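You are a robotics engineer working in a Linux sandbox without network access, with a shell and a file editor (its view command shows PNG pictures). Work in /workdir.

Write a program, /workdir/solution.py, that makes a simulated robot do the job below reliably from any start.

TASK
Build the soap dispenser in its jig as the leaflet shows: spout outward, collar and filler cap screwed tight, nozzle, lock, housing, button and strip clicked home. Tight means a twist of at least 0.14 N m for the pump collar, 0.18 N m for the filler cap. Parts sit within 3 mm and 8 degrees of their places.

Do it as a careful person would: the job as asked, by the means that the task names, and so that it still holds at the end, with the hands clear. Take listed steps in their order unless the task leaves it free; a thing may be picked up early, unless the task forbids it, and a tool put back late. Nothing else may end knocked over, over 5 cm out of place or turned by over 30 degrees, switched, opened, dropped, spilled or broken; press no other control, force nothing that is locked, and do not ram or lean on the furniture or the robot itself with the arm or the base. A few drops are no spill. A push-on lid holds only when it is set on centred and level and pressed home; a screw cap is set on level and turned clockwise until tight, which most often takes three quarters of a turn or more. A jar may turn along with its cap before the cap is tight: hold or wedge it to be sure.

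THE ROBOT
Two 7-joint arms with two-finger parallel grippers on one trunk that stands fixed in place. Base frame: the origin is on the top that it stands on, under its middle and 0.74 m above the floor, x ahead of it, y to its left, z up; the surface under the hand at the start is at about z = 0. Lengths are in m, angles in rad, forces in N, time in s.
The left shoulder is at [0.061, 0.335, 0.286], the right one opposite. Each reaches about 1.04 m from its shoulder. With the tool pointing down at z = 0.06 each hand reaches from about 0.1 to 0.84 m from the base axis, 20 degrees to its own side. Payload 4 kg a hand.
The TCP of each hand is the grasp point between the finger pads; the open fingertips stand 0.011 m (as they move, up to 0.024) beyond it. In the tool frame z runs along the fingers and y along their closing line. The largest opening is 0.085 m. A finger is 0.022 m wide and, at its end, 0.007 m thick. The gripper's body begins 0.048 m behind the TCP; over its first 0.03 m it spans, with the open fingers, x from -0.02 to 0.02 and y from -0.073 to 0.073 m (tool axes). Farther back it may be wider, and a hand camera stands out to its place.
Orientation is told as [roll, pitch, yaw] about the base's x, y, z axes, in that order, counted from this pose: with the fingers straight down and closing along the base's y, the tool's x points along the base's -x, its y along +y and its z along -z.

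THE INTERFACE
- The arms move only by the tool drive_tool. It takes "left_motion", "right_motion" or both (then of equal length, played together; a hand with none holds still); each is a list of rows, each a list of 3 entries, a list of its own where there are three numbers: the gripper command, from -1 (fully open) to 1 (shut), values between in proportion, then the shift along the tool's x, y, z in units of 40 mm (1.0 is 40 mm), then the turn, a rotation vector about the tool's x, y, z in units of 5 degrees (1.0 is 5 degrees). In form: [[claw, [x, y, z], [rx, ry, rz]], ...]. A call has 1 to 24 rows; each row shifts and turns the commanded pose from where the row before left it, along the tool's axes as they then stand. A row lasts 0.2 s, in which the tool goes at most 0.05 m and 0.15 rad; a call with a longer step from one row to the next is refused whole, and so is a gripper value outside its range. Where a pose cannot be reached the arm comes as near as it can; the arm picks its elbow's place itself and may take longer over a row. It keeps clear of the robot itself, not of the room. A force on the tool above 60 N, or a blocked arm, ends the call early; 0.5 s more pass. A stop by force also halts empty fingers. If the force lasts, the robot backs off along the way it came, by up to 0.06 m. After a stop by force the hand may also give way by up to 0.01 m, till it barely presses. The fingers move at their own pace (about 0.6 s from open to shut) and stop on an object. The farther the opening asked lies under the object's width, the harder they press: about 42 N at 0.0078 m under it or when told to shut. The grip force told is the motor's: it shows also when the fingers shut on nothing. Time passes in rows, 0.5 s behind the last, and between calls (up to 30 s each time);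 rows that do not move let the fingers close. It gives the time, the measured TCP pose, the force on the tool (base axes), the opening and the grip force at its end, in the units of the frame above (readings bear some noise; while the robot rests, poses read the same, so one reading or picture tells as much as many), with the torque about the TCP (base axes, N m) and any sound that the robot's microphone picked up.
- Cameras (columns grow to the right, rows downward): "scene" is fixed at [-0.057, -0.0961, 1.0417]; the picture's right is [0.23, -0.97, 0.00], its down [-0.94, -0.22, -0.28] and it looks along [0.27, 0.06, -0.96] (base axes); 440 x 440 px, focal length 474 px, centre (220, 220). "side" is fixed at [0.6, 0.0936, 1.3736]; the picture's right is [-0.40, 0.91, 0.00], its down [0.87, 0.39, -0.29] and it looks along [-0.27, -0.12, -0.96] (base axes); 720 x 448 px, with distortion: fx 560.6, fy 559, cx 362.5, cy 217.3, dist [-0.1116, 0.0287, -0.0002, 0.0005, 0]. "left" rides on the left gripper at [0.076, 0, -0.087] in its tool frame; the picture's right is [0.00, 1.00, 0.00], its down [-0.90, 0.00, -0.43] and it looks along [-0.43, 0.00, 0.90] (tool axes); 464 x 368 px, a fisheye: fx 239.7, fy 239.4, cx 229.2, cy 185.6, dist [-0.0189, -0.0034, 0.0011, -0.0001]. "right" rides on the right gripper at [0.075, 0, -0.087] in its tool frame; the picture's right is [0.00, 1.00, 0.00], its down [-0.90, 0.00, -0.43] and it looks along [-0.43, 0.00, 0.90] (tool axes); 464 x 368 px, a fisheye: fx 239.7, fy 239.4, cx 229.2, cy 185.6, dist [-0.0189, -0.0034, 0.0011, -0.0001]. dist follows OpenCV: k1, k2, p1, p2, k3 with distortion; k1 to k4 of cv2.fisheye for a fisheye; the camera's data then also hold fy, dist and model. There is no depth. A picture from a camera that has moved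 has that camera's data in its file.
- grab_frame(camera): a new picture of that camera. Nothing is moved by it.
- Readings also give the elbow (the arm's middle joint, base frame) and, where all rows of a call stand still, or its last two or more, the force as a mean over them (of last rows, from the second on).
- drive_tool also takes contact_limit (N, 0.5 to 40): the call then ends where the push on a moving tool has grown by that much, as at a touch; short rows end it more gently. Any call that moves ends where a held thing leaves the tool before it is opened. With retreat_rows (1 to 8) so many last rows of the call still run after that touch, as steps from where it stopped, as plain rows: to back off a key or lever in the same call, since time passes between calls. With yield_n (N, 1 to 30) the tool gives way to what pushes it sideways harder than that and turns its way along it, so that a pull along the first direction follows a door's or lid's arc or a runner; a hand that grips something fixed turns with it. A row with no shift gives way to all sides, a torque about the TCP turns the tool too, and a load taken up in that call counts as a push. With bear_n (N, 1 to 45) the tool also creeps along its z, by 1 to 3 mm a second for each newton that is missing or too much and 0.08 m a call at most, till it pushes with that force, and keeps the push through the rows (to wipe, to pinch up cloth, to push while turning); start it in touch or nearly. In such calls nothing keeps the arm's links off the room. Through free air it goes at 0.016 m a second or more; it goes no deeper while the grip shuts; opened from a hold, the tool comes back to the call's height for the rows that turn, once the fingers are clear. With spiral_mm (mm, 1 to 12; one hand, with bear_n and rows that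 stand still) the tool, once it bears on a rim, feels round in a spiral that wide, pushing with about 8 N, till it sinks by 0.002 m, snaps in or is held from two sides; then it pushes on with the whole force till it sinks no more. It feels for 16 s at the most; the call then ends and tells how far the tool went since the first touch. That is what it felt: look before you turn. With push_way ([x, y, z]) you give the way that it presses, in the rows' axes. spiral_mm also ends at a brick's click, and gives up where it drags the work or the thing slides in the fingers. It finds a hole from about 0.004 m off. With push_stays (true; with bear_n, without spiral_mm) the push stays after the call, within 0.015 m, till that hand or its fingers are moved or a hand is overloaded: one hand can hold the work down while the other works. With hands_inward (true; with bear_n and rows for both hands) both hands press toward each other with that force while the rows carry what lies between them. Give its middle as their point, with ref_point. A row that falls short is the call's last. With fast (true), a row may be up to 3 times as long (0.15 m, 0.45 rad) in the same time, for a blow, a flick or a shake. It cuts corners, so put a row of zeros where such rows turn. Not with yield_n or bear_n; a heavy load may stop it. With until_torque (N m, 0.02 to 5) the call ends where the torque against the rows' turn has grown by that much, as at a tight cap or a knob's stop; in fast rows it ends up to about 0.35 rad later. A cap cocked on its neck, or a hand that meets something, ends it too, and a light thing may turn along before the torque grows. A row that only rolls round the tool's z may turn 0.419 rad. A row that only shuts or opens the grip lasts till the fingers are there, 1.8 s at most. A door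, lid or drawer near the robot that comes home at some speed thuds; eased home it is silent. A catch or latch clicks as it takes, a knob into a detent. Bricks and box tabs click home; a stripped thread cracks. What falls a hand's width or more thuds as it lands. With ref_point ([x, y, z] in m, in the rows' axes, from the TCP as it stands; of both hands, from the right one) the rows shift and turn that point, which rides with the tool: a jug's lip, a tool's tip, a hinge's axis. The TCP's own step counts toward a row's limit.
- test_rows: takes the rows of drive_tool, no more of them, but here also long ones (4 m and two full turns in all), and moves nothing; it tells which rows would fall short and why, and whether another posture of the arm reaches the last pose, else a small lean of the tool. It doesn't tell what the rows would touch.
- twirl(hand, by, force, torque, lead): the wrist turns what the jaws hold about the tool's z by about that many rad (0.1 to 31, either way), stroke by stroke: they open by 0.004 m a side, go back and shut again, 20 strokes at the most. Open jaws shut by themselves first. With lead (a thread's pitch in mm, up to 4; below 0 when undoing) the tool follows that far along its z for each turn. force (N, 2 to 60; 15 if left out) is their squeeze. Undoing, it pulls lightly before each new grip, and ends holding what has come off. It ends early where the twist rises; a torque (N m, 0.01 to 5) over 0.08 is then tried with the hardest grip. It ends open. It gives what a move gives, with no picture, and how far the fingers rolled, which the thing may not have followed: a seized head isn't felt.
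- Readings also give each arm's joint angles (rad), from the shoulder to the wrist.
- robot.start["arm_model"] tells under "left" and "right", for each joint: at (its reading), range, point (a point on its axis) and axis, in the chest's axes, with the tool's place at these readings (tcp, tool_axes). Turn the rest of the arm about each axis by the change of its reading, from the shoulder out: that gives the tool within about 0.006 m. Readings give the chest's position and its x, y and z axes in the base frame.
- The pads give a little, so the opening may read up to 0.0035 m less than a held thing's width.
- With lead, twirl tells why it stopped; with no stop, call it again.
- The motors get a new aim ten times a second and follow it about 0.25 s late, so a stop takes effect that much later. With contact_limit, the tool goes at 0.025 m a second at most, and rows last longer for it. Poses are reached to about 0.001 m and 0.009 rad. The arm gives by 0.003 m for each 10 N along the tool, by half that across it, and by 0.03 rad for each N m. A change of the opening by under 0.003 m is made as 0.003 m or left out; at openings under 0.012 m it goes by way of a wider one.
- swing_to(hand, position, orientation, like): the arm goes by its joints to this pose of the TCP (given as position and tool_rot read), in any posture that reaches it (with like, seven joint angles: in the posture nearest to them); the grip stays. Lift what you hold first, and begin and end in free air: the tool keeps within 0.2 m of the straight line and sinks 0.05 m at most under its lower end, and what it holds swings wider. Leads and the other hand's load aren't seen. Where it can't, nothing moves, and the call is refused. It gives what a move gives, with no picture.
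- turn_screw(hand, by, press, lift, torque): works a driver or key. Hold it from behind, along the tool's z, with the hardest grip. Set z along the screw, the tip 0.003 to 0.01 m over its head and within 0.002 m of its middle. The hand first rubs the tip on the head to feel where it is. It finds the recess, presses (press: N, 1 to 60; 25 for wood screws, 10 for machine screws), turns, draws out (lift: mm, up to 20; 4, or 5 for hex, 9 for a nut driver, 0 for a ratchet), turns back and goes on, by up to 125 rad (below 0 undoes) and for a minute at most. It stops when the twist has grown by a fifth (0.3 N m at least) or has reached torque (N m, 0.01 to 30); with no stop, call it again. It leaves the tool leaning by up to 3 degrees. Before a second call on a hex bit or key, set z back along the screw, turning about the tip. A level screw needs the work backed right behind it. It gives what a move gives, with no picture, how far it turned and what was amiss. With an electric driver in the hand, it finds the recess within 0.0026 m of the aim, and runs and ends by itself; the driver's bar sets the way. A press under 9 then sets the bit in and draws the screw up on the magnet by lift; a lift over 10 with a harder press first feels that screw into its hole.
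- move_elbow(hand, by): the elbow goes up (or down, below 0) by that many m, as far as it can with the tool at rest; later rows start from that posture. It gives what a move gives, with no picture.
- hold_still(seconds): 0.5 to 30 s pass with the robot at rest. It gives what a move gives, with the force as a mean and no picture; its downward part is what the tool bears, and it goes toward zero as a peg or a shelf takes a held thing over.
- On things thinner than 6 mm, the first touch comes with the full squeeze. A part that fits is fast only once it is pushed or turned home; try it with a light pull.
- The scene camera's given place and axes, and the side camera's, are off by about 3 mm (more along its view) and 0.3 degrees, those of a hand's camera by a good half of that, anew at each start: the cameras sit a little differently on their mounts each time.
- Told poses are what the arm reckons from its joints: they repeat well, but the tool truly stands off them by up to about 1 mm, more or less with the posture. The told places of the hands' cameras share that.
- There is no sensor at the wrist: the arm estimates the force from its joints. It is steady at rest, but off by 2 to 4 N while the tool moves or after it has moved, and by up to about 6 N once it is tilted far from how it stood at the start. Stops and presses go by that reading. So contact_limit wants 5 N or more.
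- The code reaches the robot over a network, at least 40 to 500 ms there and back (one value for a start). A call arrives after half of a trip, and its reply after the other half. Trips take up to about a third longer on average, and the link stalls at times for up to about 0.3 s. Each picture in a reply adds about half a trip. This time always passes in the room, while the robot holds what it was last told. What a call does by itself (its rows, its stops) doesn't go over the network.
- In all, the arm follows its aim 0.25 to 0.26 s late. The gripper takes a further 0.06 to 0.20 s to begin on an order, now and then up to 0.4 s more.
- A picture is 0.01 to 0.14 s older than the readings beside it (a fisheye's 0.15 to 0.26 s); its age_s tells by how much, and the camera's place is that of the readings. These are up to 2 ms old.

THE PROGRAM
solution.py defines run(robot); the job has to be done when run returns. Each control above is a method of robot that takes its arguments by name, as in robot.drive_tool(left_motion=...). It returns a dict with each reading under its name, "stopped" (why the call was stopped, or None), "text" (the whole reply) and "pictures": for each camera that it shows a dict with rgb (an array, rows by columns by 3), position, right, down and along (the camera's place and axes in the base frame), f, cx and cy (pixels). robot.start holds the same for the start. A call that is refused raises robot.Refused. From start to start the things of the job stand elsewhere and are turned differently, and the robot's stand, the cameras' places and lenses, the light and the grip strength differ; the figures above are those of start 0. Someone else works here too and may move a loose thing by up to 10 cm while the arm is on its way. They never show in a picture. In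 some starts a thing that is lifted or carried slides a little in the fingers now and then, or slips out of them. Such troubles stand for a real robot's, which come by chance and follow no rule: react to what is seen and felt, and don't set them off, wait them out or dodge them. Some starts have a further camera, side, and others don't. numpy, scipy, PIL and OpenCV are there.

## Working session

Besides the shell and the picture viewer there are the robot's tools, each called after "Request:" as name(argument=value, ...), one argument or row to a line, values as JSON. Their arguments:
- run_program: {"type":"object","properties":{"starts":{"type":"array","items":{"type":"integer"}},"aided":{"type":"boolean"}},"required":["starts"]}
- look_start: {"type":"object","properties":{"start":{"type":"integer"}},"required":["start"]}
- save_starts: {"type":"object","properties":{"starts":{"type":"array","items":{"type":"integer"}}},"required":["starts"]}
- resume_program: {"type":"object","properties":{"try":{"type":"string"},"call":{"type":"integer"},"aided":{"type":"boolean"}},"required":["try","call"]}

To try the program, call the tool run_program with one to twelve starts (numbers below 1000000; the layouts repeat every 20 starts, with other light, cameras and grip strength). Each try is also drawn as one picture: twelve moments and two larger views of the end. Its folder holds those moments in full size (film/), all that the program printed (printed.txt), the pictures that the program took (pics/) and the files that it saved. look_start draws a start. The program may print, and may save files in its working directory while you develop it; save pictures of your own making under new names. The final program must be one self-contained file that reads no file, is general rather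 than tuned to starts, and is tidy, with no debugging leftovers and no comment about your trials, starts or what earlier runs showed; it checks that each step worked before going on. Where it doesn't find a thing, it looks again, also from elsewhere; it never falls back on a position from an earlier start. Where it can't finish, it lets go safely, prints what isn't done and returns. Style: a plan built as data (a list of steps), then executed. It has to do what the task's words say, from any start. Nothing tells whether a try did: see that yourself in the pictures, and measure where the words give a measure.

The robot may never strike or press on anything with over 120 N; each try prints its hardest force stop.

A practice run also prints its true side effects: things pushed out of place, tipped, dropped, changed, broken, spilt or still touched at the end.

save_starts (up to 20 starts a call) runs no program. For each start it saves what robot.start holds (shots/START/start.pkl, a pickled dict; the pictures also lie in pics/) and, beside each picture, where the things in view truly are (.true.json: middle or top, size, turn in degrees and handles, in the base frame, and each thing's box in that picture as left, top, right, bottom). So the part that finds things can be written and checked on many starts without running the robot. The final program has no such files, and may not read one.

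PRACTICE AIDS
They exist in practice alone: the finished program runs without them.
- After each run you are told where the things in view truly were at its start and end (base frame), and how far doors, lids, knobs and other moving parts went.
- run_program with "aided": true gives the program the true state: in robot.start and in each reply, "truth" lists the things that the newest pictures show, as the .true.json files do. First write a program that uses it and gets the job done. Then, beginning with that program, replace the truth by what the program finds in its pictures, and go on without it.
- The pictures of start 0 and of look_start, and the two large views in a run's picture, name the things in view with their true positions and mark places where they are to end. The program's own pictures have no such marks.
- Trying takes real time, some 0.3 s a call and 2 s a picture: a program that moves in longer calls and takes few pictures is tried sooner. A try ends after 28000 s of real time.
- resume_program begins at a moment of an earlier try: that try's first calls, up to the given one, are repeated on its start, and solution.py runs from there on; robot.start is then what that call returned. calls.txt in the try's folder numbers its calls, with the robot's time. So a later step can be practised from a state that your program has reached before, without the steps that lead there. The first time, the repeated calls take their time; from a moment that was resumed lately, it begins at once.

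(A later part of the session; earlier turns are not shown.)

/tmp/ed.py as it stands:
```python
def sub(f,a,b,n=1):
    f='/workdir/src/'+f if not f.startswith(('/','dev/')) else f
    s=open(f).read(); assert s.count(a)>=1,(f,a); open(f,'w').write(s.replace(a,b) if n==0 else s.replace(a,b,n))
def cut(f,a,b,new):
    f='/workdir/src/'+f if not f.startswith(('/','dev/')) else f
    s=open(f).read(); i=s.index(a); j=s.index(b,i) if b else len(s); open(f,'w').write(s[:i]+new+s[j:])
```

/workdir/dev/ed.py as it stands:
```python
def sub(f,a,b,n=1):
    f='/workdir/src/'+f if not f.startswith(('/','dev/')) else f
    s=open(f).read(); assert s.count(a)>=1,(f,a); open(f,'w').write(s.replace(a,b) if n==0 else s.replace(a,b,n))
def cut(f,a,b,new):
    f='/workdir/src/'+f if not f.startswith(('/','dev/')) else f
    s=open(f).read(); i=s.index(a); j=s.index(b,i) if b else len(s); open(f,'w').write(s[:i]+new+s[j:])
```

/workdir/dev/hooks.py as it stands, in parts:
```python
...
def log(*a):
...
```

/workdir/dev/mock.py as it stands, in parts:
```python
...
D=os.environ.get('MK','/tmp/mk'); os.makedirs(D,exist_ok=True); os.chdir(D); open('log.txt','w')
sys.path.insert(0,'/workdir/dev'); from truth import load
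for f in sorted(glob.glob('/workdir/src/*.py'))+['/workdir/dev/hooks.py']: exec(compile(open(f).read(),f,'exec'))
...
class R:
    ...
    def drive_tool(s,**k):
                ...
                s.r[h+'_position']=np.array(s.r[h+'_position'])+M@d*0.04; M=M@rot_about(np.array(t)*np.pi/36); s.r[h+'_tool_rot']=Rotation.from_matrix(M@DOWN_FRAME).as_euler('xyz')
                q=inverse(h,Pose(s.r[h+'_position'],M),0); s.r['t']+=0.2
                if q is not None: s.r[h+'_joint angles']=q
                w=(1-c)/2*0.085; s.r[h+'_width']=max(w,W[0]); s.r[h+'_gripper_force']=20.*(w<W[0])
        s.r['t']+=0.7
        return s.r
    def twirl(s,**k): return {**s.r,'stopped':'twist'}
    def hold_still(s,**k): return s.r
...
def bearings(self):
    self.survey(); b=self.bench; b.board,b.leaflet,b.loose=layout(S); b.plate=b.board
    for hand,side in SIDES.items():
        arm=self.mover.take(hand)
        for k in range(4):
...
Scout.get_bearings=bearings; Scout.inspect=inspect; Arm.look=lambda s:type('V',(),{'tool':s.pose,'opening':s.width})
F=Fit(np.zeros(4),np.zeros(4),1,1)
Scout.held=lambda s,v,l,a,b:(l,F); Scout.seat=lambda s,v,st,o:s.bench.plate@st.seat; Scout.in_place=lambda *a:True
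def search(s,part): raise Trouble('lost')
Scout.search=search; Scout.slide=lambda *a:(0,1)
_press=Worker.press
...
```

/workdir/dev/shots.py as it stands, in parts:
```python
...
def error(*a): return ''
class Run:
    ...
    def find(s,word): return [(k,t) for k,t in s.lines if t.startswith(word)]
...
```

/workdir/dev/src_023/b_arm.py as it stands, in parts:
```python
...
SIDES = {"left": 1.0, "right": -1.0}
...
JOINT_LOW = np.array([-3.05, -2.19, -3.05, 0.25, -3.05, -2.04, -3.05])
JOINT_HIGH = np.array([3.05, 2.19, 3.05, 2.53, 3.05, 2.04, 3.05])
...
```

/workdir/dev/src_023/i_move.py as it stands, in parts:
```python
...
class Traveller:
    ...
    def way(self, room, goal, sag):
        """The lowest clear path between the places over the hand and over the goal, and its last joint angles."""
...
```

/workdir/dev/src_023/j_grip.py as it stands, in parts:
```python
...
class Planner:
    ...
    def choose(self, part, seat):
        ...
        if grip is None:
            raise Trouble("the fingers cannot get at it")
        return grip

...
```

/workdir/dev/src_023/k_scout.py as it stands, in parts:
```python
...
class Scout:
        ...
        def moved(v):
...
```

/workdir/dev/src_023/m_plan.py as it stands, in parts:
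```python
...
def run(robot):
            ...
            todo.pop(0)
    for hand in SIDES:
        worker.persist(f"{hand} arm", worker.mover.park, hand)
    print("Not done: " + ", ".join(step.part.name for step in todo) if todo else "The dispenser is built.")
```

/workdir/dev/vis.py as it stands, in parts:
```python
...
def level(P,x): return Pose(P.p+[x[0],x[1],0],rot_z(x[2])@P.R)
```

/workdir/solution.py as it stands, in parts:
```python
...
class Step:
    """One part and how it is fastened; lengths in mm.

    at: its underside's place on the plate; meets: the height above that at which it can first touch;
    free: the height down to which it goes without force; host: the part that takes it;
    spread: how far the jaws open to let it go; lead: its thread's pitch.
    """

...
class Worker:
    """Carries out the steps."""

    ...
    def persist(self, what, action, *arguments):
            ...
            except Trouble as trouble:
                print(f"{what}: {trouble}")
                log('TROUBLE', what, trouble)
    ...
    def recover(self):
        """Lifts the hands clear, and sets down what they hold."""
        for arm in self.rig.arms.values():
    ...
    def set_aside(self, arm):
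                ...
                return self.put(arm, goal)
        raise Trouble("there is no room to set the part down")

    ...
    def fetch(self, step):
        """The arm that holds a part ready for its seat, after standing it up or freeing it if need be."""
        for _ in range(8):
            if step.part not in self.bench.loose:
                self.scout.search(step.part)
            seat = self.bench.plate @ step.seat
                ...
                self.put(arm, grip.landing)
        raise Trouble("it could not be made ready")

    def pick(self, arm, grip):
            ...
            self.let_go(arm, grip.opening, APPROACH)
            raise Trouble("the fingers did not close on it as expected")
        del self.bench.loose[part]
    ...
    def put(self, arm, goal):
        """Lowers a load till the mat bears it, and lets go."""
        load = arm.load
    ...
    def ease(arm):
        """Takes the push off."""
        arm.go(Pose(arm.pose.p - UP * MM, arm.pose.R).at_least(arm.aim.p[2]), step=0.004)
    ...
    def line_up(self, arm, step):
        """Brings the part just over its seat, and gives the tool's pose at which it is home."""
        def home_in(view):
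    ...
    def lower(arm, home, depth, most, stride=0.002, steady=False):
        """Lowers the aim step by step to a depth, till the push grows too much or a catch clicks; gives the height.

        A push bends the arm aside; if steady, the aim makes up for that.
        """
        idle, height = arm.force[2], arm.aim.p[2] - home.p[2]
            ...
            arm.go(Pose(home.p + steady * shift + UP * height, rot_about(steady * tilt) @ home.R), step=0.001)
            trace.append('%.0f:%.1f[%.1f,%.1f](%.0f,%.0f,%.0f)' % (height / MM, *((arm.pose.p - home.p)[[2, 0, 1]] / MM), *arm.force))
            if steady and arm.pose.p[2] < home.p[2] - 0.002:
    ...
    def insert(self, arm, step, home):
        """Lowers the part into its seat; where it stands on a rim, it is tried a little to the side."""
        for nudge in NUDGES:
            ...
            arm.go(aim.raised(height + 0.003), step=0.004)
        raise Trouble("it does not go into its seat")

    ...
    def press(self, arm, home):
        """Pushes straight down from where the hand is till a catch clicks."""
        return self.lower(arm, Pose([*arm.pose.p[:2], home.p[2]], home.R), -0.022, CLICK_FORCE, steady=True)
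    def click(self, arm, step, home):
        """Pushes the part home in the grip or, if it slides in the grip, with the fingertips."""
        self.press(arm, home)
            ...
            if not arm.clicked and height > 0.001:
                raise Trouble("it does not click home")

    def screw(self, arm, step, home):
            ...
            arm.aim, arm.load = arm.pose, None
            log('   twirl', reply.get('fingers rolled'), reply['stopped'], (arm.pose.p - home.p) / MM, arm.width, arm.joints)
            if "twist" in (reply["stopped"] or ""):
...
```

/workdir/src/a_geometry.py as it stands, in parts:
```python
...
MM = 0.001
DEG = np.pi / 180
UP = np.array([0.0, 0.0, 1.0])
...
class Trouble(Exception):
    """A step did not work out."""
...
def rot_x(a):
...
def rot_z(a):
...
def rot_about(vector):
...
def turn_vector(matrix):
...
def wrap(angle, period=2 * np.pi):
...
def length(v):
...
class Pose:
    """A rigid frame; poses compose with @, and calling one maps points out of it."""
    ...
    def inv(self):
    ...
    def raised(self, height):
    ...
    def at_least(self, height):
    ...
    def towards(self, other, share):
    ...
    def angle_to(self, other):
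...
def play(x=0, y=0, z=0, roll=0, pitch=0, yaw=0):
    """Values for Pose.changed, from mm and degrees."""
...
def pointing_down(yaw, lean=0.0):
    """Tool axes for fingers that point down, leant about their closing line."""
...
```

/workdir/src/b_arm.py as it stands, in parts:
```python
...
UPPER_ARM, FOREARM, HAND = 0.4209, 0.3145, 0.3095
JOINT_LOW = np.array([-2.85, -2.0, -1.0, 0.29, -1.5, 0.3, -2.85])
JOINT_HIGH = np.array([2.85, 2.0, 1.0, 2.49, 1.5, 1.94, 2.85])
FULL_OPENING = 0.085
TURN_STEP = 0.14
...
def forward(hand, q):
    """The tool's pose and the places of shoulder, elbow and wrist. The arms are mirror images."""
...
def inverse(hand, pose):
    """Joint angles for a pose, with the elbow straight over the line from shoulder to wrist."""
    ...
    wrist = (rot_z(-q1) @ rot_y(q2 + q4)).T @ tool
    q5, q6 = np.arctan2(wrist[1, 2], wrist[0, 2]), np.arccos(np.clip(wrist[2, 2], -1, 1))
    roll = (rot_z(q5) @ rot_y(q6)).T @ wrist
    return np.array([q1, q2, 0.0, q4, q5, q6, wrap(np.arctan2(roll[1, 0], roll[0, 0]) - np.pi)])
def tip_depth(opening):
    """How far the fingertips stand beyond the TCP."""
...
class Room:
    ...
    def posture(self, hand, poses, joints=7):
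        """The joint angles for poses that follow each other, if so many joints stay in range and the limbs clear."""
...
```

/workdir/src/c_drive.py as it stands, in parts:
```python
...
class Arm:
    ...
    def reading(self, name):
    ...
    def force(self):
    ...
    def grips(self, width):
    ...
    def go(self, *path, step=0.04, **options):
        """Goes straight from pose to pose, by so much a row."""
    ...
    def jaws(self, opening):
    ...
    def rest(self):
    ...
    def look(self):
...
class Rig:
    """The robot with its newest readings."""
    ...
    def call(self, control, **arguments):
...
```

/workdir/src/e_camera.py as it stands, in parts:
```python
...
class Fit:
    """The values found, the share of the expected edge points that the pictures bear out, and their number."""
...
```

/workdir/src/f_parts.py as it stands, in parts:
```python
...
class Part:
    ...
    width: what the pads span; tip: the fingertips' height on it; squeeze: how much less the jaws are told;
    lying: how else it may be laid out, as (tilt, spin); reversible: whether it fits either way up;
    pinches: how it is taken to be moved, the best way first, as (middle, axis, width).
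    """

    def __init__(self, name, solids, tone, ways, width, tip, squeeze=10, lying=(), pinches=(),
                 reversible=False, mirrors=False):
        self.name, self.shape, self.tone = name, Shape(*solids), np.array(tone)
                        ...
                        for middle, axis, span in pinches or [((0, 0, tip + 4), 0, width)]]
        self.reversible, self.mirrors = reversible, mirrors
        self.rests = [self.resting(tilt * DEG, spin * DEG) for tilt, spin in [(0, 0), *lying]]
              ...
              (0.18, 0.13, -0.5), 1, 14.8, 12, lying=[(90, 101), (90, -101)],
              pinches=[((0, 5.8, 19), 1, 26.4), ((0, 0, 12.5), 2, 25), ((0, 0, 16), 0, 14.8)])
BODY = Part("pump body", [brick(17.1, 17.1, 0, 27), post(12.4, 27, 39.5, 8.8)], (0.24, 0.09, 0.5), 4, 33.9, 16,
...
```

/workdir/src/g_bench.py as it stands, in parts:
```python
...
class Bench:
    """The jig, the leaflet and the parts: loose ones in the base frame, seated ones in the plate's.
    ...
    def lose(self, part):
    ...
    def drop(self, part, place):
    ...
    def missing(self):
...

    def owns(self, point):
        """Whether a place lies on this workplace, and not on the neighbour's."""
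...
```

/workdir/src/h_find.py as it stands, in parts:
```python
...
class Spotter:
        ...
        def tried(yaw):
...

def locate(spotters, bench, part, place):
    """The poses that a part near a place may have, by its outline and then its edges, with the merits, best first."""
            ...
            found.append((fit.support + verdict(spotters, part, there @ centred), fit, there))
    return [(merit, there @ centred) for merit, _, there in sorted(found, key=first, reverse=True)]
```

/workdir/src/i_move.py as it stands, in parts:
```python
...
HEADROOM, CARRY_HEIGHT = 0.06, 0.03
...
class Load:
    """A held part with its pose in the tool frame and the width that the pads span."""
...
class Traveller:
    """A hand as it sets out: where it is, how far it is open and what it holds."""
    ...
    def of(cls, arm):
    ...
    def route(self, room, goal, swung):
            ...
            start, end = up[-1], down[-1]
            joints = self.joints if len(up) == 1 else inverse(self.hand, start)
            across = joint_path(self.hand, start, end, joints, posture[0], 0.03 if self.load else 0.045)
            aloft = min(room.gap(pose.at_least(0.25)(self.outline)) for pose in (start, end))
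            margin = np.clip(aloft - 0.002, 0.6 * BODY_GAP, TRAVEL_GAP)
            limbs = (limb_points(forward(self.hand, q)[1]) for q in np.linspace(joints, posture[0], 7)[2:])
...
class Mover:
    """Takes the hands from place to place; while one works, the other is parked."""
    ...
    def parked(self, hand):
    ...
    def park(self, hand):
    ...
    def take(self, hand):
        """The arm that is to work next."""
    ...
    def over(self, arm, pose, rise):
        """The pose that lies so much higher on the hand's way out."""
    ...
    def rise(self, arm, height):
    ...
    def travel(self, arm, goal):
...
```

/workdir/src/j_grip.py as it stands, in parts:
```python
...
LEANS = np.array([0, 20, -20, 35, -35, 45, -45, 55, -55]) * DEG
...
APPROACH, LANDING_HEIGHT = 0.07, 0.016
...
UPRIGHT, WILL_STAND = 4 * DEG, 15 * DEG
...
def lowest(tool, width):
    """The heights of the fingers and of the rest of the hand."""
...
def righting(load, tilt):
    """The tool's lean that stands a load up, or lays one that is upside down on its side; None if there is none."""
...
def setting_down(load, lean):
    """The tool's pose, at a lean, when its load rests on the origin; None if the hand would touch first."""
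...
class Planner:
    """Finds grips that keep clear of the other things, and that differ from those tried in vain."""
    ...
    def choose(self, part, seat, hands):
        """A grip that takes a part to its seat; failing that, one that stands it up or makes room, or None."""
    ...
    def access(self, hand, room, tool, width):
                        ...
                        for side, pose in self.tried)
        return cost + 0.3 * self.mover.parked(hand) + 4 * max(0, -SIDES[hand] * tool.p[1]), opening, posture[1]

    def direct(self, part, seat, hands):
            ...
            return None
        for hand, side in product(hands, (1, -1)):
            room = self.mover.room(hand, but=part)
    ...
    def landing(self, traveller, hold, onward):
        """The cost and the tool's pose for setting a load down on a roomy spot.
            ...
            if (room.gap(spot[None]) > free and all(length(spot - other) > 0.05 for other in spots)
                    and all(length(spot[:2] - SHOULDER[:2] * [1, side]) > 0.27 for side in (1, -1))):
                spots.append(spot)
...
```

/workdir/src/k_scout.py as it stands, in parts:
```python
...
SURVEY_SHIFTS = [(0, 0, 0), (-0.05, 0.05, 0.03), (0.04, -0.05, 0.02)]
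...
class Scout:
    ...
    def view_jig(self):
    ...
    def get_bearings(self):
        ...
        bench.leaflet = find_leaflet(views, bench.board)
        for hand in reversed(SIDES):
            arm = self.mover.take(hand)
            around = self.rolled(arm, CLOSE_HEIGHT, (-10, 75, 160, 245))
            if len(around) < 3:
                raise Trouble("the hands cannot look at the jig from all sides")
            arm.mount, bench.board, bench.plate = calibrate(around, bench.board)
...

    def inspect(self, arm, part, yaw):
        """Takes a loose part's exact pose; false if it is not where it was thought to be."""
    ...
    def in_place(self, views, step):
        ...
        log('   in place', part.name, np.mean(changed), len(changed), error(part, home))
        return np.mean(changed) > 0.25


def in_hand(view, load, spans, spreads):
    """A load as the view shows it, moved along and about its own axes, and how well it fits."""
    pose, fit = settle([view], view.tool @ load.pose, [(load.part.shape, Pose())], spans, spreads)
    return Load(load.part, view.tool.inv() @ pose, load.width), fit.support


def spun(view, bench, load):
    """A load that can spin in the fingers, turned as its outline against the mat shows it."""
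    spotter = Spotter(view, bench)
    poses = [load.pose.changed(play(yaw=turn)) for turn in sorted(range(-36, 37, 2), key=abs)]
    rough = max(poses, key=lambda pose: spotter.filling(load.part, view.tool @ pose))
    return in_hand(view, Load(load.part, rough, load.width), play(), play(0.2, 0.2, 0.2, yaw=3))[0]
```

View /workdir/pics/t.png

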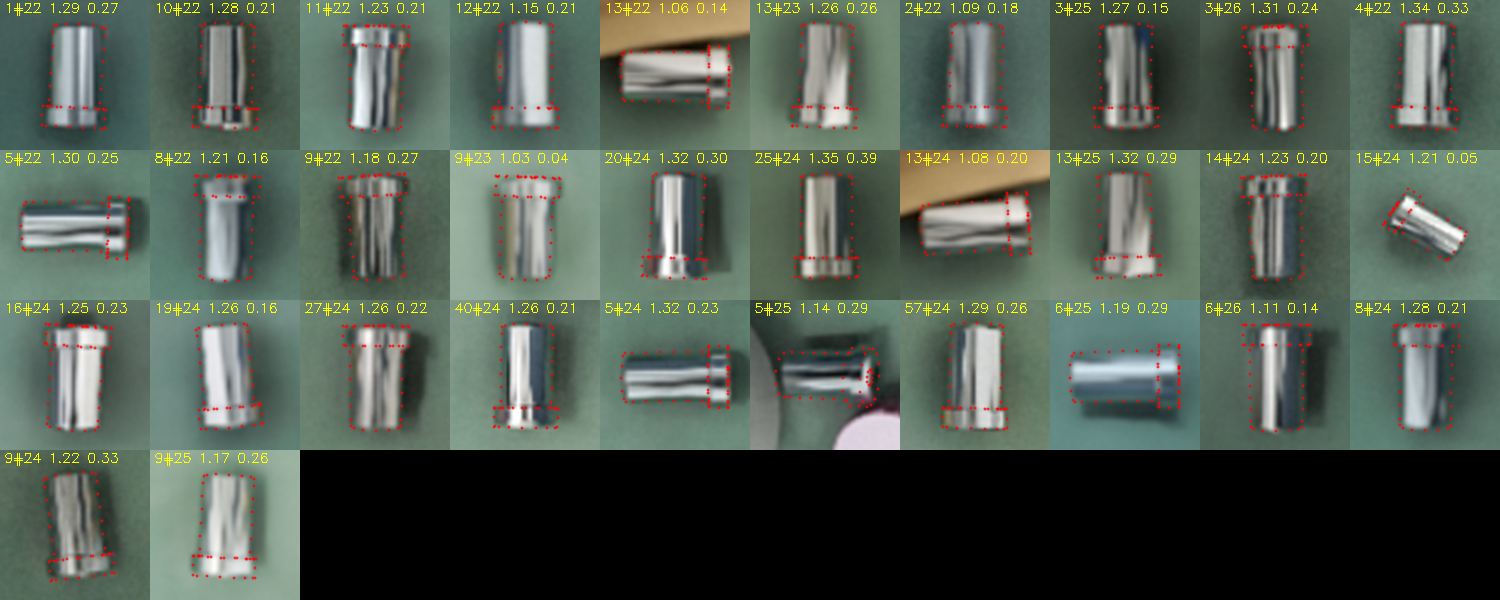

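```bash
cd /workdir; cat > src/l_work.py <<'E'


# ---------------------------------------------------------------- fitting the parts

FEEL_FORCE, CLICK_FORCE = 12.0, 30.0
TWIST = 0.33
NUDGES = np.array([(0, 0, 0), (0, 1, 0), (0, -1, 0), (1, 0, 0), (-1, 0, 0),
                   (1, 1.5, 0), (-1, -1.5, 0), (1, -1.5, 0), (-1, 1.5, 0)]) * MM
ATTEMPTS = 8


class Step:
    """One part and how it is fastened; lengths in mm.

    at: its underside's place on the plate; meets: the height above that at which it can first touch;
    free: the height down to which it goes without force; host: the part that takes it;
    spread: how far the jaws open to let it go; lead: its thread's pitch.
    """

    def __init__(self, part, how, at, meets, free, host=None, spread=12, lead=0.0):
        self.part, self.how, self.host, self.lead = part, how, host, lead
        self.seat = Pose(np.array(at) * MM)
        self.meets, self.free, self.spread = meets * MM, free * MM, spread * MM


class Worker:
    """Carries out the steps."""

    def __init__(self, robot):
        self.rig, self.bench = Rig(robot), Bench()
        self.mover = Mover(self.rig, self.bench)
        self.scout, self.planner = Scout(self.mover), Planner(self.mover)

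    def persist(self, what, action, *arguments):
        """Tries an action till it works; each new attempt begins with free hands."""
        for attempt in range(ATTEMPTS):
            try:
                if attempt:
                    self.free_hands()
                action(*arguments)
                return True
            except Trouble as trouble:
                print(f"{what}: {trouble}")
                log('TROUBLE', what, trouble)
        return False

    def free_hands(self):
        """Lifts the hands clear, and sets down what they hold."""
        for arm in self.rig.arms.values():
            arm.rest()
            arm.aim = arm.pose
            if arm.load and not arm.holds:
                self.bench.drop(arm.load.part, (arm.pose @ arm.load.pose)(arm.load.part.shape.middle))
                self.let_go(arm, arm.load.width + 0.012, 0.0)
            self.mover.rise(arm, 0.13 - arm.aim.p[2])
            if arm.load:
                self.set_aside(arm)

    def set_aside(self, arm):
        self.bench.upset.add(arm.load.part)
        for lean in (righting(arm.load, 0.0) or 0.0, *LEANS):
            hold = setting_down(arm.load, lean)
            goal = hold and self.planner.landing(Traveller.of(arm), hold, onward=False)[1]
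            if goal:
                return self.put(arm, goal)
        raise Trouble("there is no room to set the part down")

    def withdraw(self):
        self.free_hands()
        for hand in SIDES:
            self.mover.park(hand)

    def fit(self, step):
        """Brings a part into its seat and fastens it, and then looks whether it is there."""
        if step.part not in self.bench.seated:
            arm = self.fetch(step)
            if arm:
                home = self.insert(arm, step, self.line_up(arm, step))
                getattr(self, step.how)(arm, step, home)
            self.bench.seated[step.part] = step.seat
        self.scout.confirm(step)
        self.planner.tried.clear()

    def fetch(self, step):
        """The arm that holds a part ready for its seat, after standing it up or freeing it if need be.

        None if the part has fallen into its seat and needs no fastening.
        """
        bench, scout, planner = self.bench, self.scout, self.planner
        for _ in range(8):
            scout.find(step.part)
            if step.how == "leave" and bench.lies_in(step):
                del bench.loose[step.part]
                return None
            seat = bench.plate @ step.seat
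            rough = planner.choose(step.part, seat, SIDES)
            if rough is None:
                bench.lose(step.part)
                raise Trouble("the fingers cannot get at it")
            arm = self.mover.take(rough.hand)
            if not scout.inspect(arm, rough.load.part, rough.tool.yaw) or step.part not in bench.loose:
                continue
            grip = planner.choose(step.part, seat, [arm.hand])
            if grip is None or grip.load.part is not rough.load.part or bench.lies_in(step) and step.how == "leave":
                planner.tried.append((arm.hand, rough.tool))
                continue
            self.pick(self.mover.take(arm.hand), grip)
            if grip.landing is None:
                return arm
            self.put(arm, grip.landing)
        raise Trouble("it could not be made ready")

    def pick(self, arm, grip):
        bench, part, width = self.bench, grip.load.part, grip.load.width
        log('pick', part.name, arm.hand, 'moving' if grip.landing else '', grip.tool.p, grip.tool.yaw / DEG, 180 - grip.tool.tilt / DEG, grip.opening, width)
        self.planner.tried.append((arm.hand, grip.tool))
        arm.jaws(grip.opening)
        clear = max(0.04, HEADROOM + 0.004 - lowest(grip.tool, width)[0])
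        self.mover.travel(arm, self.mover.over(arm, grip.tool, clear))
        arm.go(grip.tool, step=0.005, contact_limit=10)
        arm.jaws(max(0.0, width - (min(part.squeeze, 0.0034) if grip.landing else part.squeeze)))
        log('   width', arm.width, width, arm.reading('gripper_force'), (arm.pose.p - grip.tool.p) / MM)
        load, support = Load(part, grip.load.pose.moved(arm.pose.inv()(grip.tool.p) * [1, 0, 1]), width), 1.0
        if arm.grips(width) and grip.landing is None:
            view = arm.look()
            load, support = in_hand(view, spun(view, bench, load), play(y=1.5), play(0.3, 0.5, 0.7))
            log('   held', (load.pose.p - grip.load.pose.p) / MM, 'sup', support, error(part, arm.pose @ load.pose))
        if not arm.grips(width) or support < 0.2:
            if arm.holds and not arm.grips(width) and part.mirrors:
                self.scout.refuted[part] = bench.loose[part].R[:, 2]
            self.let_go(arm, grip.opening, clear)
            raise Trouble("the fingers did not close on it as expected")
        del bench.loose[part]
        self.scout.refuted.pop(part, None)
        arm.load, arm.clicked = load, False
        self.mover.rise(arm, 0.02)

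    def put(self, arm, goal):
        """Lowers a load till the mat bears it, and lets go."""
        part, pose = arm.load.part, goal @ arm.load.pose
        self.planner.tried.append((arm.hand, goal))
        self.mover.travel(arm, goal.raised(LANDING_HEIGHT))
        self.lower(arm, goal, -0.008, 3.5)
        self.ease(arm)
        self.bench.loose[part] = Pose(pose.p * [1, 1, 0], rot_z(pose.yaw)) if pose.tilt < WILL_STAND else pose
        self.let_go(arm, arm.width + 0.014, goal.p[2] + APPROACH - arm.aim.p[2])

    @staticmethod
    def ease(arm):
        """Takes the push off."""
        arm.go(Pose(arm.pose.p - UP * MM, arm.pose.R).at_least(arm.aim.p[2]), step=0.004)

    def let_go(self, arm, opening, rise):
        arm.load = None
        arm.jaws(opening)
        self.mover.rise(arm, rise)

    def line_up(self, arm, step):
        """Brings the part just over its seat, and gives the tool's pose at which it is home."""
        def seat_in(view):
            return self.scout.seat(view, step, [(step.part.shape, view.tool @ arm.load.pose)])

        view = self.scout.beside_jig(arm, self.bench.plate @ step.seat @ arm.load.pose.inv())
        support = in_hand(view, spun(view, self.bench, arm.load), play(), play(0.4, 0.6, 0.7, roll=1.5))[1]
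        log('   beside', support, error(step.part, arm.pose @ arm.load.pose))
        if support < 0.27:
            raise Trouble("it has shifted in the fingers")
        seat = seat_in(view)
        self.mover.travel(arm, (seat @ arm.load.pose.inv()).raised(step.meets + 0.006))
        view = arm.look()
        arm.load = spun(view, self.bench, arm.load)
        again = seat_in(view)
        log('   again', (again.p - seat.p) / MM, 'pose', (arm.pose.p - arm.aim.p) / MM, error(step.part, arm.pose @ arm.load.pose))
        return seat.towards(again, 0.6) @ arm.load.pose.inv()

    @staticmethod
    def lower(arm, home, depth, most, stride=0.002, steady=False):
        """Lowers the aim step by step to a depth, till the push grows too much or a catch clicks; gives the height.

        A push bends the arm aside; if steady, the aim makes up for that.
        """
        idle, height = arm.force[2], arm.aim.p[2] - home.p[2]
        trace = []
        while height > depth + 1e-4 and arm.force[2] - idle < most and not arm.clicked:
            height = max(depth, height - stride)
            shift = np.clip((arm.aim.p - arm.pose.p) * [1, 1, 0], -0.004, 0.004)
            tilt = np.clip(turn_vector(arm.aim.R @ arm.pose.R.T) * [1, 1, 0], -0.04, 0.04)
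            arm.go(Pose(home.p + steady * shift + UP * height, rot_about(steady * tilt) @ home.R), step=0.001)
            trace.append('%.0f:%.1f[%.1f,%.1f](%.0f,%.0f,%.0f)' % (height / MM, *((arm.pose.p - home.p)[[2, 0, 1]] / MM), *arm.force))
            if steady and arm.pose.p[2] < home.p[2] - 0.002:
                break
        log('     ', ' '.join(trace), 'CLICK' * arm.clicked)
        return arm.pose.p[2] - home.p[2]

    def insert(self, arm, step, home):
        """Lowers the part into its seat; where it stands on a rim, it is tried a little to the side."""
        for nudge in NUDGES:
            aim = home.moved(nudge)
            arm.go(aim.raised(arm.aim.p[2] - aim.p[2]), step=0.001)
            height = self.lower(arm, aim, step.free - 0.003, FEEL_FORCE, 0.003)
            if arm.clicked or height < step.free + 0.0025:
                return aim
            arm.go(aim.raised(height + 0.003), step=0.004)
        raise Trouble("it does not go into its seat")

    def leave(self, arm, step, home):
        self.ease(arm)
        self.let_go(arm, step.part.width + step.spread, 0.04)

    def press(self, arm, home):
        """Pushes straight down from where the hand is till a catch clicks."""
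        self.lower(arm, Pose([*arm.pose.p[:2], home.p[2]], home.R), -0.022, CLICK_FORCE, steady=True)

    def click(self, arm, step, home):
        """Pushes the part home in the grip or, if it slides in the grip, with the fingertips."""
        self.press(arm, home)
        self.bench.drop(step.part, home.p)
        self.leave(arm, step, home)
        if not arm.clicked:
            opening = max(0.0, step.part.width - 0.028)
            top = Pose([*home.p[:2], step.seat.p[2] + step.part.shape.high[2] + tip_depth(opening)], home.R)
            arm.go(top.raised(step.meets + 0.01), step=0.01)
            arm.jaws(opening)
            self.press(arm, top)
            arm.go(top.raised(0.03), step=0.005)
        if not arm.clicked:
            raise Trouble("it does not click home")

    def twirl(self, arm, **how):
        reply = self.rig.call("twirl", hand=arm.hand, force=20, **how)
        arm.aim = arm.pose
        log('   twirl', reply.get('fingers rolled'), reply['stopped'], arm.pose.p, arm.width, arm.joints)
        return abs(reply["fingers rolled"]), "twist" in (reply["stopped"] or "")

    def screw(self, arm, step, home):
        """Turns the part till it is tight; one that jams early is cocked, and is undone again."""
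        load, arm.load, thread = arm.load, None, 2 * np.pi * step.free / MM / step.lead
        self.bench.drop(step.part, home.p)
        turned, tight = 0.0, False
        while not tight and turned < 2.5 * thread:
            more, tight = self.twirl(arm, by=24, torque=TWIST, lead=step.lead)
            turned += max(more, 1.0)
        if tight and turned < 0.6 * thread:
            self.twirl(arm, by=-turned - np.pi, lead=-step.lead)
            tight = False
        self.let_go(arm, load.width + step.spread, 0.04)
        if not tight:
            raise Trouble("it does not screw down tight")
E
python3 - <<'E'
import sys; sys.path.insert(0,'/workdir/dev')
from ed import *
cut('m_plan.py','    for hand in SIDES:\n        worker.persist','    print(','    worker.persist("hands", worker.withdraw)\n')
sub('g_bench.py','''    def owns(self''','''    def lies_in(self, step):
        """Whether a loose part rests in its seat."""
        pose, home = self.loose[step.part], self.plate @ step.seat
        turned = step.part.ways and abs(wrap(pose.yaw - home.yaw, 2 * np.pi / step.part.ways)) > 6 * DEG
        return length(pose.p - home.p) < 0.004 and pose.tilt < 8 * DEG and not turned

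    def owns(self''')
sub('k_scout.py','''    def inspect(self''','''    def find(self, part):
        """Makes sure of a part's place, and looks for others that have gone astray, as they may be in the way."""
        bench = self.bench
        for other in list(bench.astray):
            if other is not part and other in bench.missing():
                self.search(other, surveys=1)
        if part not in bench.loose and not self.search(part, surveys=len(SURVEY_SHIFTS)):
            raise Trouble("it is nowhere to be seen")

    def inspect(self''')
sub('k_scout.py','''        return np.mean(changed) > 0.25
''','''        return np.mean(changed) > 0.25

    def confirm(self, step):
        """Records the jig with a part in its seat, unless the part is missed there and found somewhere else."""
        bench, part, views = self.bench, step.part, self.view_jig()
        del bench.seated[part]
        if not self.in_place(views, step):
            bench.drop(part, bench.plate(step.seat.p))
            if self.search(part, surveys=1) and not bench.lies_in(step):
                raise Trouble("it is not in its seat")
        bench.loose.pop(part, None)
        bench.astray.pop(part, None)
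        bench.seated[part], self.record = step.seat, views
''')
sub('k_scout.py','''    """A load that can spin in the fingers, turned as its outline against the mat shows it."""
''','''    """A load, turned as its outline against the mat shows it if it is one that can spin in the fingers."""
    if not load.part.spins:
        return load
''')
sub('f_parts.py','reversible=False, mirrors=False):','reversible=False, spins=False, mirrors=False):')
sub('f_parts.py','self.reversible, self.mirrors = reversible, mirrors','self.reversible, self.spins, self.mirrors = reversible, spins, mirrors')
sub('f_parts.py','((0, 0, 16), 0, 14.8)])','((0, 0, 16), 0, 14.8)], spins=True)')
sub('f_parts.py','''reversible: whether it fits either way up;
    pinches: how it is taken to be moved, the best way first, as (middle, axis, width).
''','''pinches: how it is taken to be moved, the best way first,
    as (middle, axis, width); reversible: it fits either way up; spins: the pads do not set its turn, which matters;
    mirrors: it is shiny.
''')
sub('j_grip.py','for hand, side in product(hands, (1, -1)):','for hand, side in product(hands, (1,) if part.spins else (1, -1)):')
sub('h_find.py','''def locate(''','''def tidied(part, middle):
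    """A part's pose for a pose of its middle: on the mat if it is near it, and a round one with its x level."""
    up = middle.R[:, 2] * (-1 if part.reversible and middle.tilt > np.pi / 2 else 1)
    tilt, yaw = np.arccos(np.clip(up[2], -1, 1)), np.arctan2(up[0], -up[1])
    pose = Pose(middle.p, middle.R if part.ways else rot_z(yaw) @ rot_x(tilt)) @ Pose(-part.shape.middle)
    height = pose(part.shape.points)[:, 2].min()
    if height > 0.003:
        return pose
    if tilt < 8 * DEG:
        return Pose(middle.p * [1, 1, 0], rot_z(pose.yaw)) @ part.rests[0]
    return pose.raised(-height)


def locate(''')
sub('h_find.py','return [(merit, there @ centred) for merit','return [(merit, tidied(part, there)) for merit')
sub('dev/mock.py','def twirl(s,**k): return {**s.r,\'stopped\':\'twist\'}',"def twirl(s,**k): return {**s.r,'stopped':'twist','fingers rolled':18}")
cut('dev/mock.py','    for hand,side in SIDES.items():\n        arm=self.mover.take(hand)','def inspect','''    for hand in reversed(SIDES):
        n=len(self.rolled(self.mover.take(hand),CLOSE_HEIGHT,(-10,75,160,245)))
        if n<4: print('rolls',hand,n)
    self.record=self.view_jig(); assert len(self.record)==2
''')
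sub('dev/mock.py',"F=Fit(np.zeros(4),np.zeros(4),1,1)\nScout.held=lambda s,v,l,a,b:(l,F); ","in_hand=lambda v,l,a,b:(l,1); spun=lambda v,b,l:l\n")
sub('dev/mock.py',"def search(s,part): raise Trouble('lost')\nScout.search=search; Scout.slide=lambda *a:(0,1)","Scout.search=lambda *a,**k:False")
sub('dev/mock.py',"q=inverse(h,Pose(s.r[h+'_position'],M),0)","q=inverse(h,Pose(s.r[h+'_position'],M))")
sub('dev/mock.py',"if q is not None: s.r","if 1: s.r")
E
(MK=/tmp/mk1 python3 dev/mock.py 0 1 2 3 4 5 6 7 8 9 > /tmp/m1.txt 2>&1 &  MK=/tmp/mk2 python3 dev/mock.py 10 11 12 13 14 15 16 17 18 19 > /tmp/m2.txt 2>&1; wait); cat /tmp/m1.txt /tmp/m2.txt | cut -c1-220
```

```text
== 0 front strip: it could not be made ready
Not done: front strip, filler sieve, filler cap
   t 1026 calls 640 cpu 42 barrel:r L35/51 g18; nozzle:l L45/45 g55; strip:r L35/35 g46; strip:r L20/20 g45; strip:r L20/20 g51; strip:r L20/20 g51; strip:r L20/20 g19; strip:r L45/45 g36; strip:r L45/45 g22; strip:l L20
== 1 soap nozzle: it could not be made ready
Not done: soap nozzle, pump body, check valve, pump spring, blue piston, pump collar, pump housing, push button, soap tank, front strip, filler sieve, filler cap
   t 541 calls 338 cpu 23 barrel:r L35/51 g34; nozzle:l L20/20 g13; nozzle:l L20/20 g29; nozzle:l L20/20 g29; nozzle:l L0/0 g43; nozzle:l L0/0 g43; nozzle:l L20/20 g40; nozzle:l L0/0 g58; nozzle:l L45/45 g22
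== 2 The dispenser is built.
   t 962 calls 579 cpu 33 barrel:r L45/41 g19; nozzle:r L45/45 g18; body:r L35/35 g23; collar:l L35/35 g60
== 3 The dispenser is built.
   t 999 calls 602 cpu 36 seal:r L35/35 g30; barrel:r L0/0 g20; barrel:r L35/51 g33; nozzle:r L35/55 g25; valve:r g5; button:l L35/35 g29
== 4 lock barrel: no camera can get close to it
hands: there is no clear way for the left hand
Not done: lock barrel, soap nozzle, pump body, check valve, pump spring, blue piston, pump collar, pump housing, push button, soap tank, front strip, filler sieve, filler cap
   t 181 calls 92 cpu 14 barrel:l L20/58 g27
== 5 soap nozzle: it could not be made ready
Not done: soap nozzle, pump body, check valve, pump spring, blue piston, pump collar, pump housing, push button, soap tank, front strip, filler sieve, filler cap
   t 658 calls 380 cpu 45 seal:l L20/20 g12; barrel:r L20/58 g11; nozzle:l L20/20 g29; nozzle:r L35/55 g14; nozzle:r L55/55 g36; nozzle:r L35/35 g38; nozzle:r L35/35 g38; nozzle:l L0/0 g60; nozzle:l L0/0 g73; nozzle:l L0
== 6 check valve: it could not be made ready
Not done: check valve, pump spring, blue piston, pump collar, pump housing, push button, soap tank, front strip, filler sieve, filler cap
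   t 706 calls 448 cpu 117 seal:r L20/20 g28; barrel:r L20/58 g31; nozzle:l L35/55 g41; valve:l L20/20 g120; valve:l L20/20 g120; valve:l L20/20 g120; valve:l L20/20 g120; valve:l L20/20 g120; valve:l L20/20 g120; valve:
== 7 The dispenser is built.
   t 811 calls 510 cpu 19 barrel:l L20/58 g28; nozzle:l L45/45 g72
== 8 pump body: no camera can get close to it
Not done: pump body, check valve, pump spring, blue piston, pump collar, pump housing, push button, soap tank, front strip, filler sieve, filler cap
   t 356 calls 182 cpu 17 barrel:l L45/41 g42; nozzle:l L35/55 g38
== 9 push button: it could not be made ready
Not done: push button, soap tank, front strip, filler sieve, filler cap
   t 1027 calls 665 cpu 67 barrel:l L20/58 g22; nozzle:l L35/55 g43; body:l L35/35 g38; spring:l L35/35 g27; collar:l L20/20 g48; button:l L20/20 g120; button:l L20/20 g120; button:l L20/20 g120; button:l L20/20 g93; but
== 10 The dispenser is built.
   t 1064 calls 674 cpu 51 barrel:l L35/51 g39; nozzle:l L20/20 g103; nozzle:l L20/20 g56; nozzle:r L0/0 g56; nozzle:r L0/0 g56; nozzle:r L20/20 g56; nozzle:r L20/20 g56; nozzle:r L35/55 g16
== 11 The dispenser is built.
   t 1005 calls 624 cpu 32 barrel:l L35/51 g14; nozzle:l L35/35 g43; nozzle:l L35/55 g11; tank:r L35/35 g53; strip:r L0/0 g40; cap:r L20/20 g16
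== 12 pump collar: it could not be made ready
Not done: pump collar, pump housing, push button, soap tank, front strip, filler sieve, filler cap
   t 784 calls 508 cpu 52 barrel:l L45/41 g92; nozzle:l L45/45 g7; collar:l L20/20 g47; collar:l L20/20 g39; collar:l L20/20 g47; collar:l L20/20 g36; collar:l L20/20 g33; collar:l L20/20 g32; collar:l L20/20 g39; collar
== 13 pump housing: it could not be made ready
Not done: pump housing, push button, soap tank, front strip, filler sieve, filler cap
   t 914 calls 576 cpu 75 barrel:l L0/0 g2; barrel:l L35/51 g19; nozzle:l L35/55 g17; housing:l L20/20 g95; housing:l L20/20 g99; housing:l L20/20 g99; housing:l L20/20 g97; housing:l L20/20 g108; housing:l L45/45 g101; 
== 14 push button: no camera can get close to it
Not done: push button, soap tank, front strip, filler sieve, filler cap
   t 616 calls 386 cpu 24 barrel:l L35/51 g30; nozzle:l L0/0 g59; nozzle:l L45/45 g40; collar:l g5
== 15 soap nozzle: it could not be made ready
Not done: soap nozzle, pump body, check valve, pump spring, blue piston, pump collar, pump housing, push button, soap tank, front strip, filler sieve, filler cap
   t 556 calls 337 cpu 32 barrel:l L35/51 g40; nozzle:l L20/20 g18; nozzle:r L35/55 g34; nozzle:l L20/20 g70; nozzle:l L20/20 g70; nozzle:l L35/35 g67; nozzle:l L45/45 g69; nozzle:l L20/20 g67; nozzle:l L45/45 g66
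== 16 The dispenser is built.
   t 888 calls 523 cpu 21 barrel:l L20/58 g13; nozzle:l L35/55 g9
== 17 soap nozzle: it could not be made ready
Not done: soap nozzle, pump body, check valve, pump spring, blue piston, pump collar, pump housing, push button, soap tank, front strip, filler sieve, filler cap
   t 512 calls 332 cpu 53 barrel:l L20/58 g37; nozzle:l L35/55 g79; nozzle:l L0/0 g22; nozzle:l L0/0 g22; nozzle:l L20/20 g23; nozzle:l L20/20 g23; nozzle:l L20/20 g23; nozzle:l L0/0 g27; nozzle:l L0/0 g27
== 18 soap nozzle: it could not be made ready
Not done: soap nozzle, pump body, check valve, pump spring, blue piston, pump collar, pump housing, push button, soap tank, front strip, filler sieve, filler cap
   t 521 calls 335 cpu 30 barrel:l L20/58 g13; nozzle:l L45/45 g37; nozzle:l L20/20 g13; nozzle:l L20/20 g13; nozzle:l L0/0 g11; nozzle:l L0/0 g40; nozzle:l L20/20 g40; nozzle:l L20/20 g38; nozzle:l L20/20 g38
== 19 The dispenser is built.
   t 870 calls 519 cpu 20 barrel:r L20/58 g24; nozzle:l L35/55 g68
```

```bash
cd /workdir; cat > /tmp/a.py <<'E'
exec(open('/workdir/dev/vis.py').read())
for h,p,y in (('right',(0.34,0,0.1),-90),('right',(0.34,0,0.1),-270),('left',(0.34,0,0.1),90),('left',(0.34,0,0.1),270),('left',(0.2,0.3,0.03),90),('left',(0.7,0.3,0.03),90),('left',(0.6,0,0.2),90)):
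    P=Pose(p,pointing_down(y*DEG)); q=inverse(h,P); F=forward(h,q)[0]; print(h,q,F.p-P.p,F.angle_to(P),(q>JOINT_LOW)&(q<JOINT_HIGH))
E
python3 /tmp/a.py; MK=/tmp/mk1 python3 dev/mock.py 0 >/dev/null; grep -n -A3 "pick front" /tmp/mk1/log.txt | head -12 | cut -c1-250
```

```text
right [0.87 0.56 0.   1.85 0.   0.73 0.7 ] [-0. -0.  0.] 0.0 [ True  True  True  True  True  True  True]
right [ 0.87  0.56  0.    1.85  0.    0.73 -2.44] [-0. -0.  0.] 0.0 [ True  True  True  True  True  True  True]
left [0.87 0.56 0.   1.85 0.   0.73 0.7 ] [-0.  0.  0.] 0.0 [ True  True  True  True  True  True  True]
left [ 0.87  0.56  0.    1.85  0.    0.73 -2.44] [-0.  0.  0.] 0.0 [ True  True  True  True  True  True  True]
left [ 0.21  0.55  0.    2.84  3.14  0.25 -1.78] [-0.  0. -0.] 0.0 [ True  True  True False False False  True]
left [0.05 1.06 0.   1.03 0.   1.06 1.52] [0. 0. 0.] 0.0 [ True  True  True  True  True  True  True]
left [0.55 0.87 0.   0.85 0.   1.42 1.02] [-0.  0.  0.] 0.0 [ True  True  True  True  True  True  True]
159:427/0/719 pick front strip right moving [ 0.198 -0.32   0.027] 131.0 35.0 0.0441 0.0281
160-428/0/719 travel right swing 1 6 5 z 0.19 0.13 [ 0.198 -0.32   0.09 ] 131.0 35.0 [ 0.6  -0.24  0.    2.48  0.    0.9  -1.98] [-0.37  0.15  0.    2.41 -0.    0.58 -0.49]
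161-432/0/730    width 0.0281 0.0281 20.0 [ 0. -0.  0.]
162-434/0/732 travel right rows 1 6 1 z 0.06 0.06 [ 0.33  -0.376  0.043] 90.0 35.0 [-0.45  0.68  0.    2.4  -0.37  0.67 -0.04] [-0.69  0.67  0.    2.19 -0.65  0.82 -0.3 ]
--
165:454/0/761 pick front strip right moving [ 0.33  -0.37   0.027] -90.0 20.0 0.0441 0.0281
166-456/0/762 travel right rows 1 3 1 z 0.11 0.0901 [ 0.33 -0.37  0.09] -90.0 20.0 [-0.39  0.31  0.    2.28  0.    0.55  1.96] [-0.5   0.43  0.    2.28 -0.51  0.66  2.51]
167-459/0/767    width 0.0281 0.0281 20.0 [ 0. -0.  0.]
168-461/0/768 travel right rows 1 1 1 z 0.06 0.06 [ 0.33  -0.37   0.043] -90.0 20.0 [-0.5   0.56  0.    2.31 -0.64  0.53  2.67] [-0.5   0.52  0.    2.31 -0.6   0.57  2.61]
--
171:479/0/789 pick front strip right moving [ 0.33  -0.37   0.027] -90.0 20.0 0.0441 0.0281
172-480/0/790 travel right swing 1 2 5 z 0.13 0.13 [ 0.33 -0.37  0.09] -90.0 20.0 [-0.39  0.31  0.    2.28  0.    0.55  1.96] [-0.15  0.22  0.    2.31  0.    0.61  1.72]
```

```bash
cd /workdir; python3 - <<'E'
import sys; sys.path.insert(0,'/workdir/dev')
from ed import *
sub('b_arm.py','-1.5, 0.3, -2.85','-1.5, -0.5, -2.85')
sub('b_arm.py','''    q5, q6 = np.arctan2(wrist[1, 2], wrist[0, 2]), np.arccos(np.clip(wrist[2, 2], -1, 1))
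''','''    q5 = wrap(np.arctan2(wrist[1, 2], wrist[0, 2]), np.pi)
    q6 = np.arctan2(wrist[:2, 2] @ [np.cos(q5), np.sin(q5)], wrist[2, 2])
''')
sub('b_arm.py','FULL_OPENING = ','WRIST_BEND = 0.3\nFULL_OPENING = ')
sub('i_move.py','''            joints = self.joints if len(up) == 1 else inverse(self.hand, start)
''','''            joints = self.joints if len(up) == 1 else inverse(self.hand, start)
            if swung and min(inverse(self.hand, start)[5], posture[0][5]) < WRIST_BEND:
                continue
''')
sub('j_grip.py','''        return cost + 0.3 * self.mover.parked(hand) + 4''','''        cost += 4 * max(0, WRIST_BEND - posture[1][5])
        return cost + 0.3 * self.mover.parked(hand) + 4''')
sub('j_grip.py','> 0.27 for side','> 0.29 for side')
E
cat > dev/mall.sh <<'E'
cd /workdir; (MK=/tmp/mk1 python3 dev/mock.py 0 1 2 3 4 5 6 7 8 9 > /tmp/m1.txt 2>&1 &  MK=/tmp/mk2 python3 dev/mock.py 10 11 12 13 14 15 16 17 18 19 > /tmp/m2.txt 2>&1; wait); cat /tmp/m1.txt /tmp/m2.txt | grep -v "^Not done" | sed -z 's/ The dispenser is built.\n/ ok/g' | cut -c1-${W:-190}
E
bash dev/mall.sh
```

```text
== 0 ok   t 909 calls 547 cpu 30 barrel:r L35/51 g18; nozzle:l L45/45 g55; strip:r L35/35 g46
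== 1 ok   t 825 calls 514 cpu 26 barrel:r L35/51 g34; nozzle:l L35/55 g6
== 2 ok   t 964 calls 576 cpu 38 barrel:r L45/41 g19; nozzle:l L35/55 g16; body:r L35/35 g23; collar:l L35/35 g60
== 3 ok   t 979 calls 598 cpu 44 seal:r L35/35 g30; barrel:r L0/0 g20; barrel:r L35/51 g33; nozzle:r L35/55 g25; valve:r g5; button:l L35/35 g29
== 4 lock barrel: no camera can get close to it
hands: there is no clear way for the left hand
   t 181 calls 92 cpu 14 barrel:l L20/58 g27
== 5 soap nozzle: it could not be made ready
   t 658 calls 379 cpu 39 seal:l L20/20 g12; barrel:r L20/58 g11; nozzle:l L20/20 g29; nozzle:r L35/55 g14; nozzle:r L55/55 g36; nozzle:r L35/35 g38; nozzle:r L35/35 g38; nozzle:l L20/20 g39
== 6 ok   t 1445 calls 926 cpu 136 seal:r L20/20 g28; barrel:r L20/58 g31; barrel:l L20/20 g33; barrel:l L20/20 g35; barrel:l L20/20 g39; barrel:l L20/20 g36; barrel:l L35/35 g35; nozzle:l L
== 7 ok   t 812 calls 510 cpu 21 barrel:l L20/58 g28; nozzle:l L35/55 g70
== 8 pump body: no camera can get close to it
   t 356 calls 182 cpu 19 barrel:l L45/41 g42; nozzle:l L35/55 g38
== 9 ok   t 973 calls 619 cpu 42 barrel:l L20/58 g22; nozzle:l L35/55 g43; body:l L35/35 g38; spring:l L35/35 g27; collar:l L20/20 g48; button:l L20/20 g120
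== 10 ok   t 878 calls 541 cpu 27 barrel:l L35/51 g39; nozzle:l L20/20 g103; nozzle:r L35/55 g56
== 11 ok   t 964 calls 595 cpu 35 barrel:l L35/51 g14; nozzle:l L35/35 g43; nozzle:l L35/55 g11; tank:r L35/35 g53; cap:r L20/20 g16
== 12 ok   t 960 calls 597 cpu 43 barrel:l L45/41 g92; nozzle:l L45/45 g7; button:l L20/20 g49; tank:l L20/20 g64; cap:l L35/35 g35
== 13 ok   t 911 calls 569 cpu 40 barrel:l L0/0 g2; barrel:l L35/51 g19; nozzle:l L35/55 g17; button:l L35/35 g20
== 14 push button: no camera can get close to it
   t 616 calls 386 cpu 25 barrel:l L35/51 g30; nozzle:l L0/0 g59; nozzle:l L45/45 g40; collar:l g5
== 15 ok   t 907 calls 545 cpu 30 barrel:l L35/51 g40; nozzle:l L20/20 g18; nozzle:l L45/45 g41
== 16 ok   t 864 calls 519 cpu 22 barrel:l L20/58 g13; nozzle:l L35/55 g9
== 17 soap nozzle: it could not be made ready
   t 512 calls 332 cpu 59 barrel:l L20/58 g37; nozzle:l L35/55 g79; nozzle:l L0/0 g22; nozzle:l L0/0 g22; nozzle:l L20/20 g23; nozzle:l L20/20 g23; nozzle:l L20/20 g23; nozzle:l L0/0 g27; no
== 18 soap nozzle: it could not be made ready
   t 521 calls 335 cpu 33 barrel:l L20/58 g13; nozzle:l L45/45 g37; nozzle:l L20/20 g13; nozzle:l L20/20 g13; nozzle:l L0/0 g11; nozzle:l L0/0 g40; nozzle:l L20/20 g40; nozzle:l L20/20 g38; 
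== 19 ok   t 870 calls 519 cpu 21 barrel:r L20/58 g24; nozzle:l L35/55 g68
```

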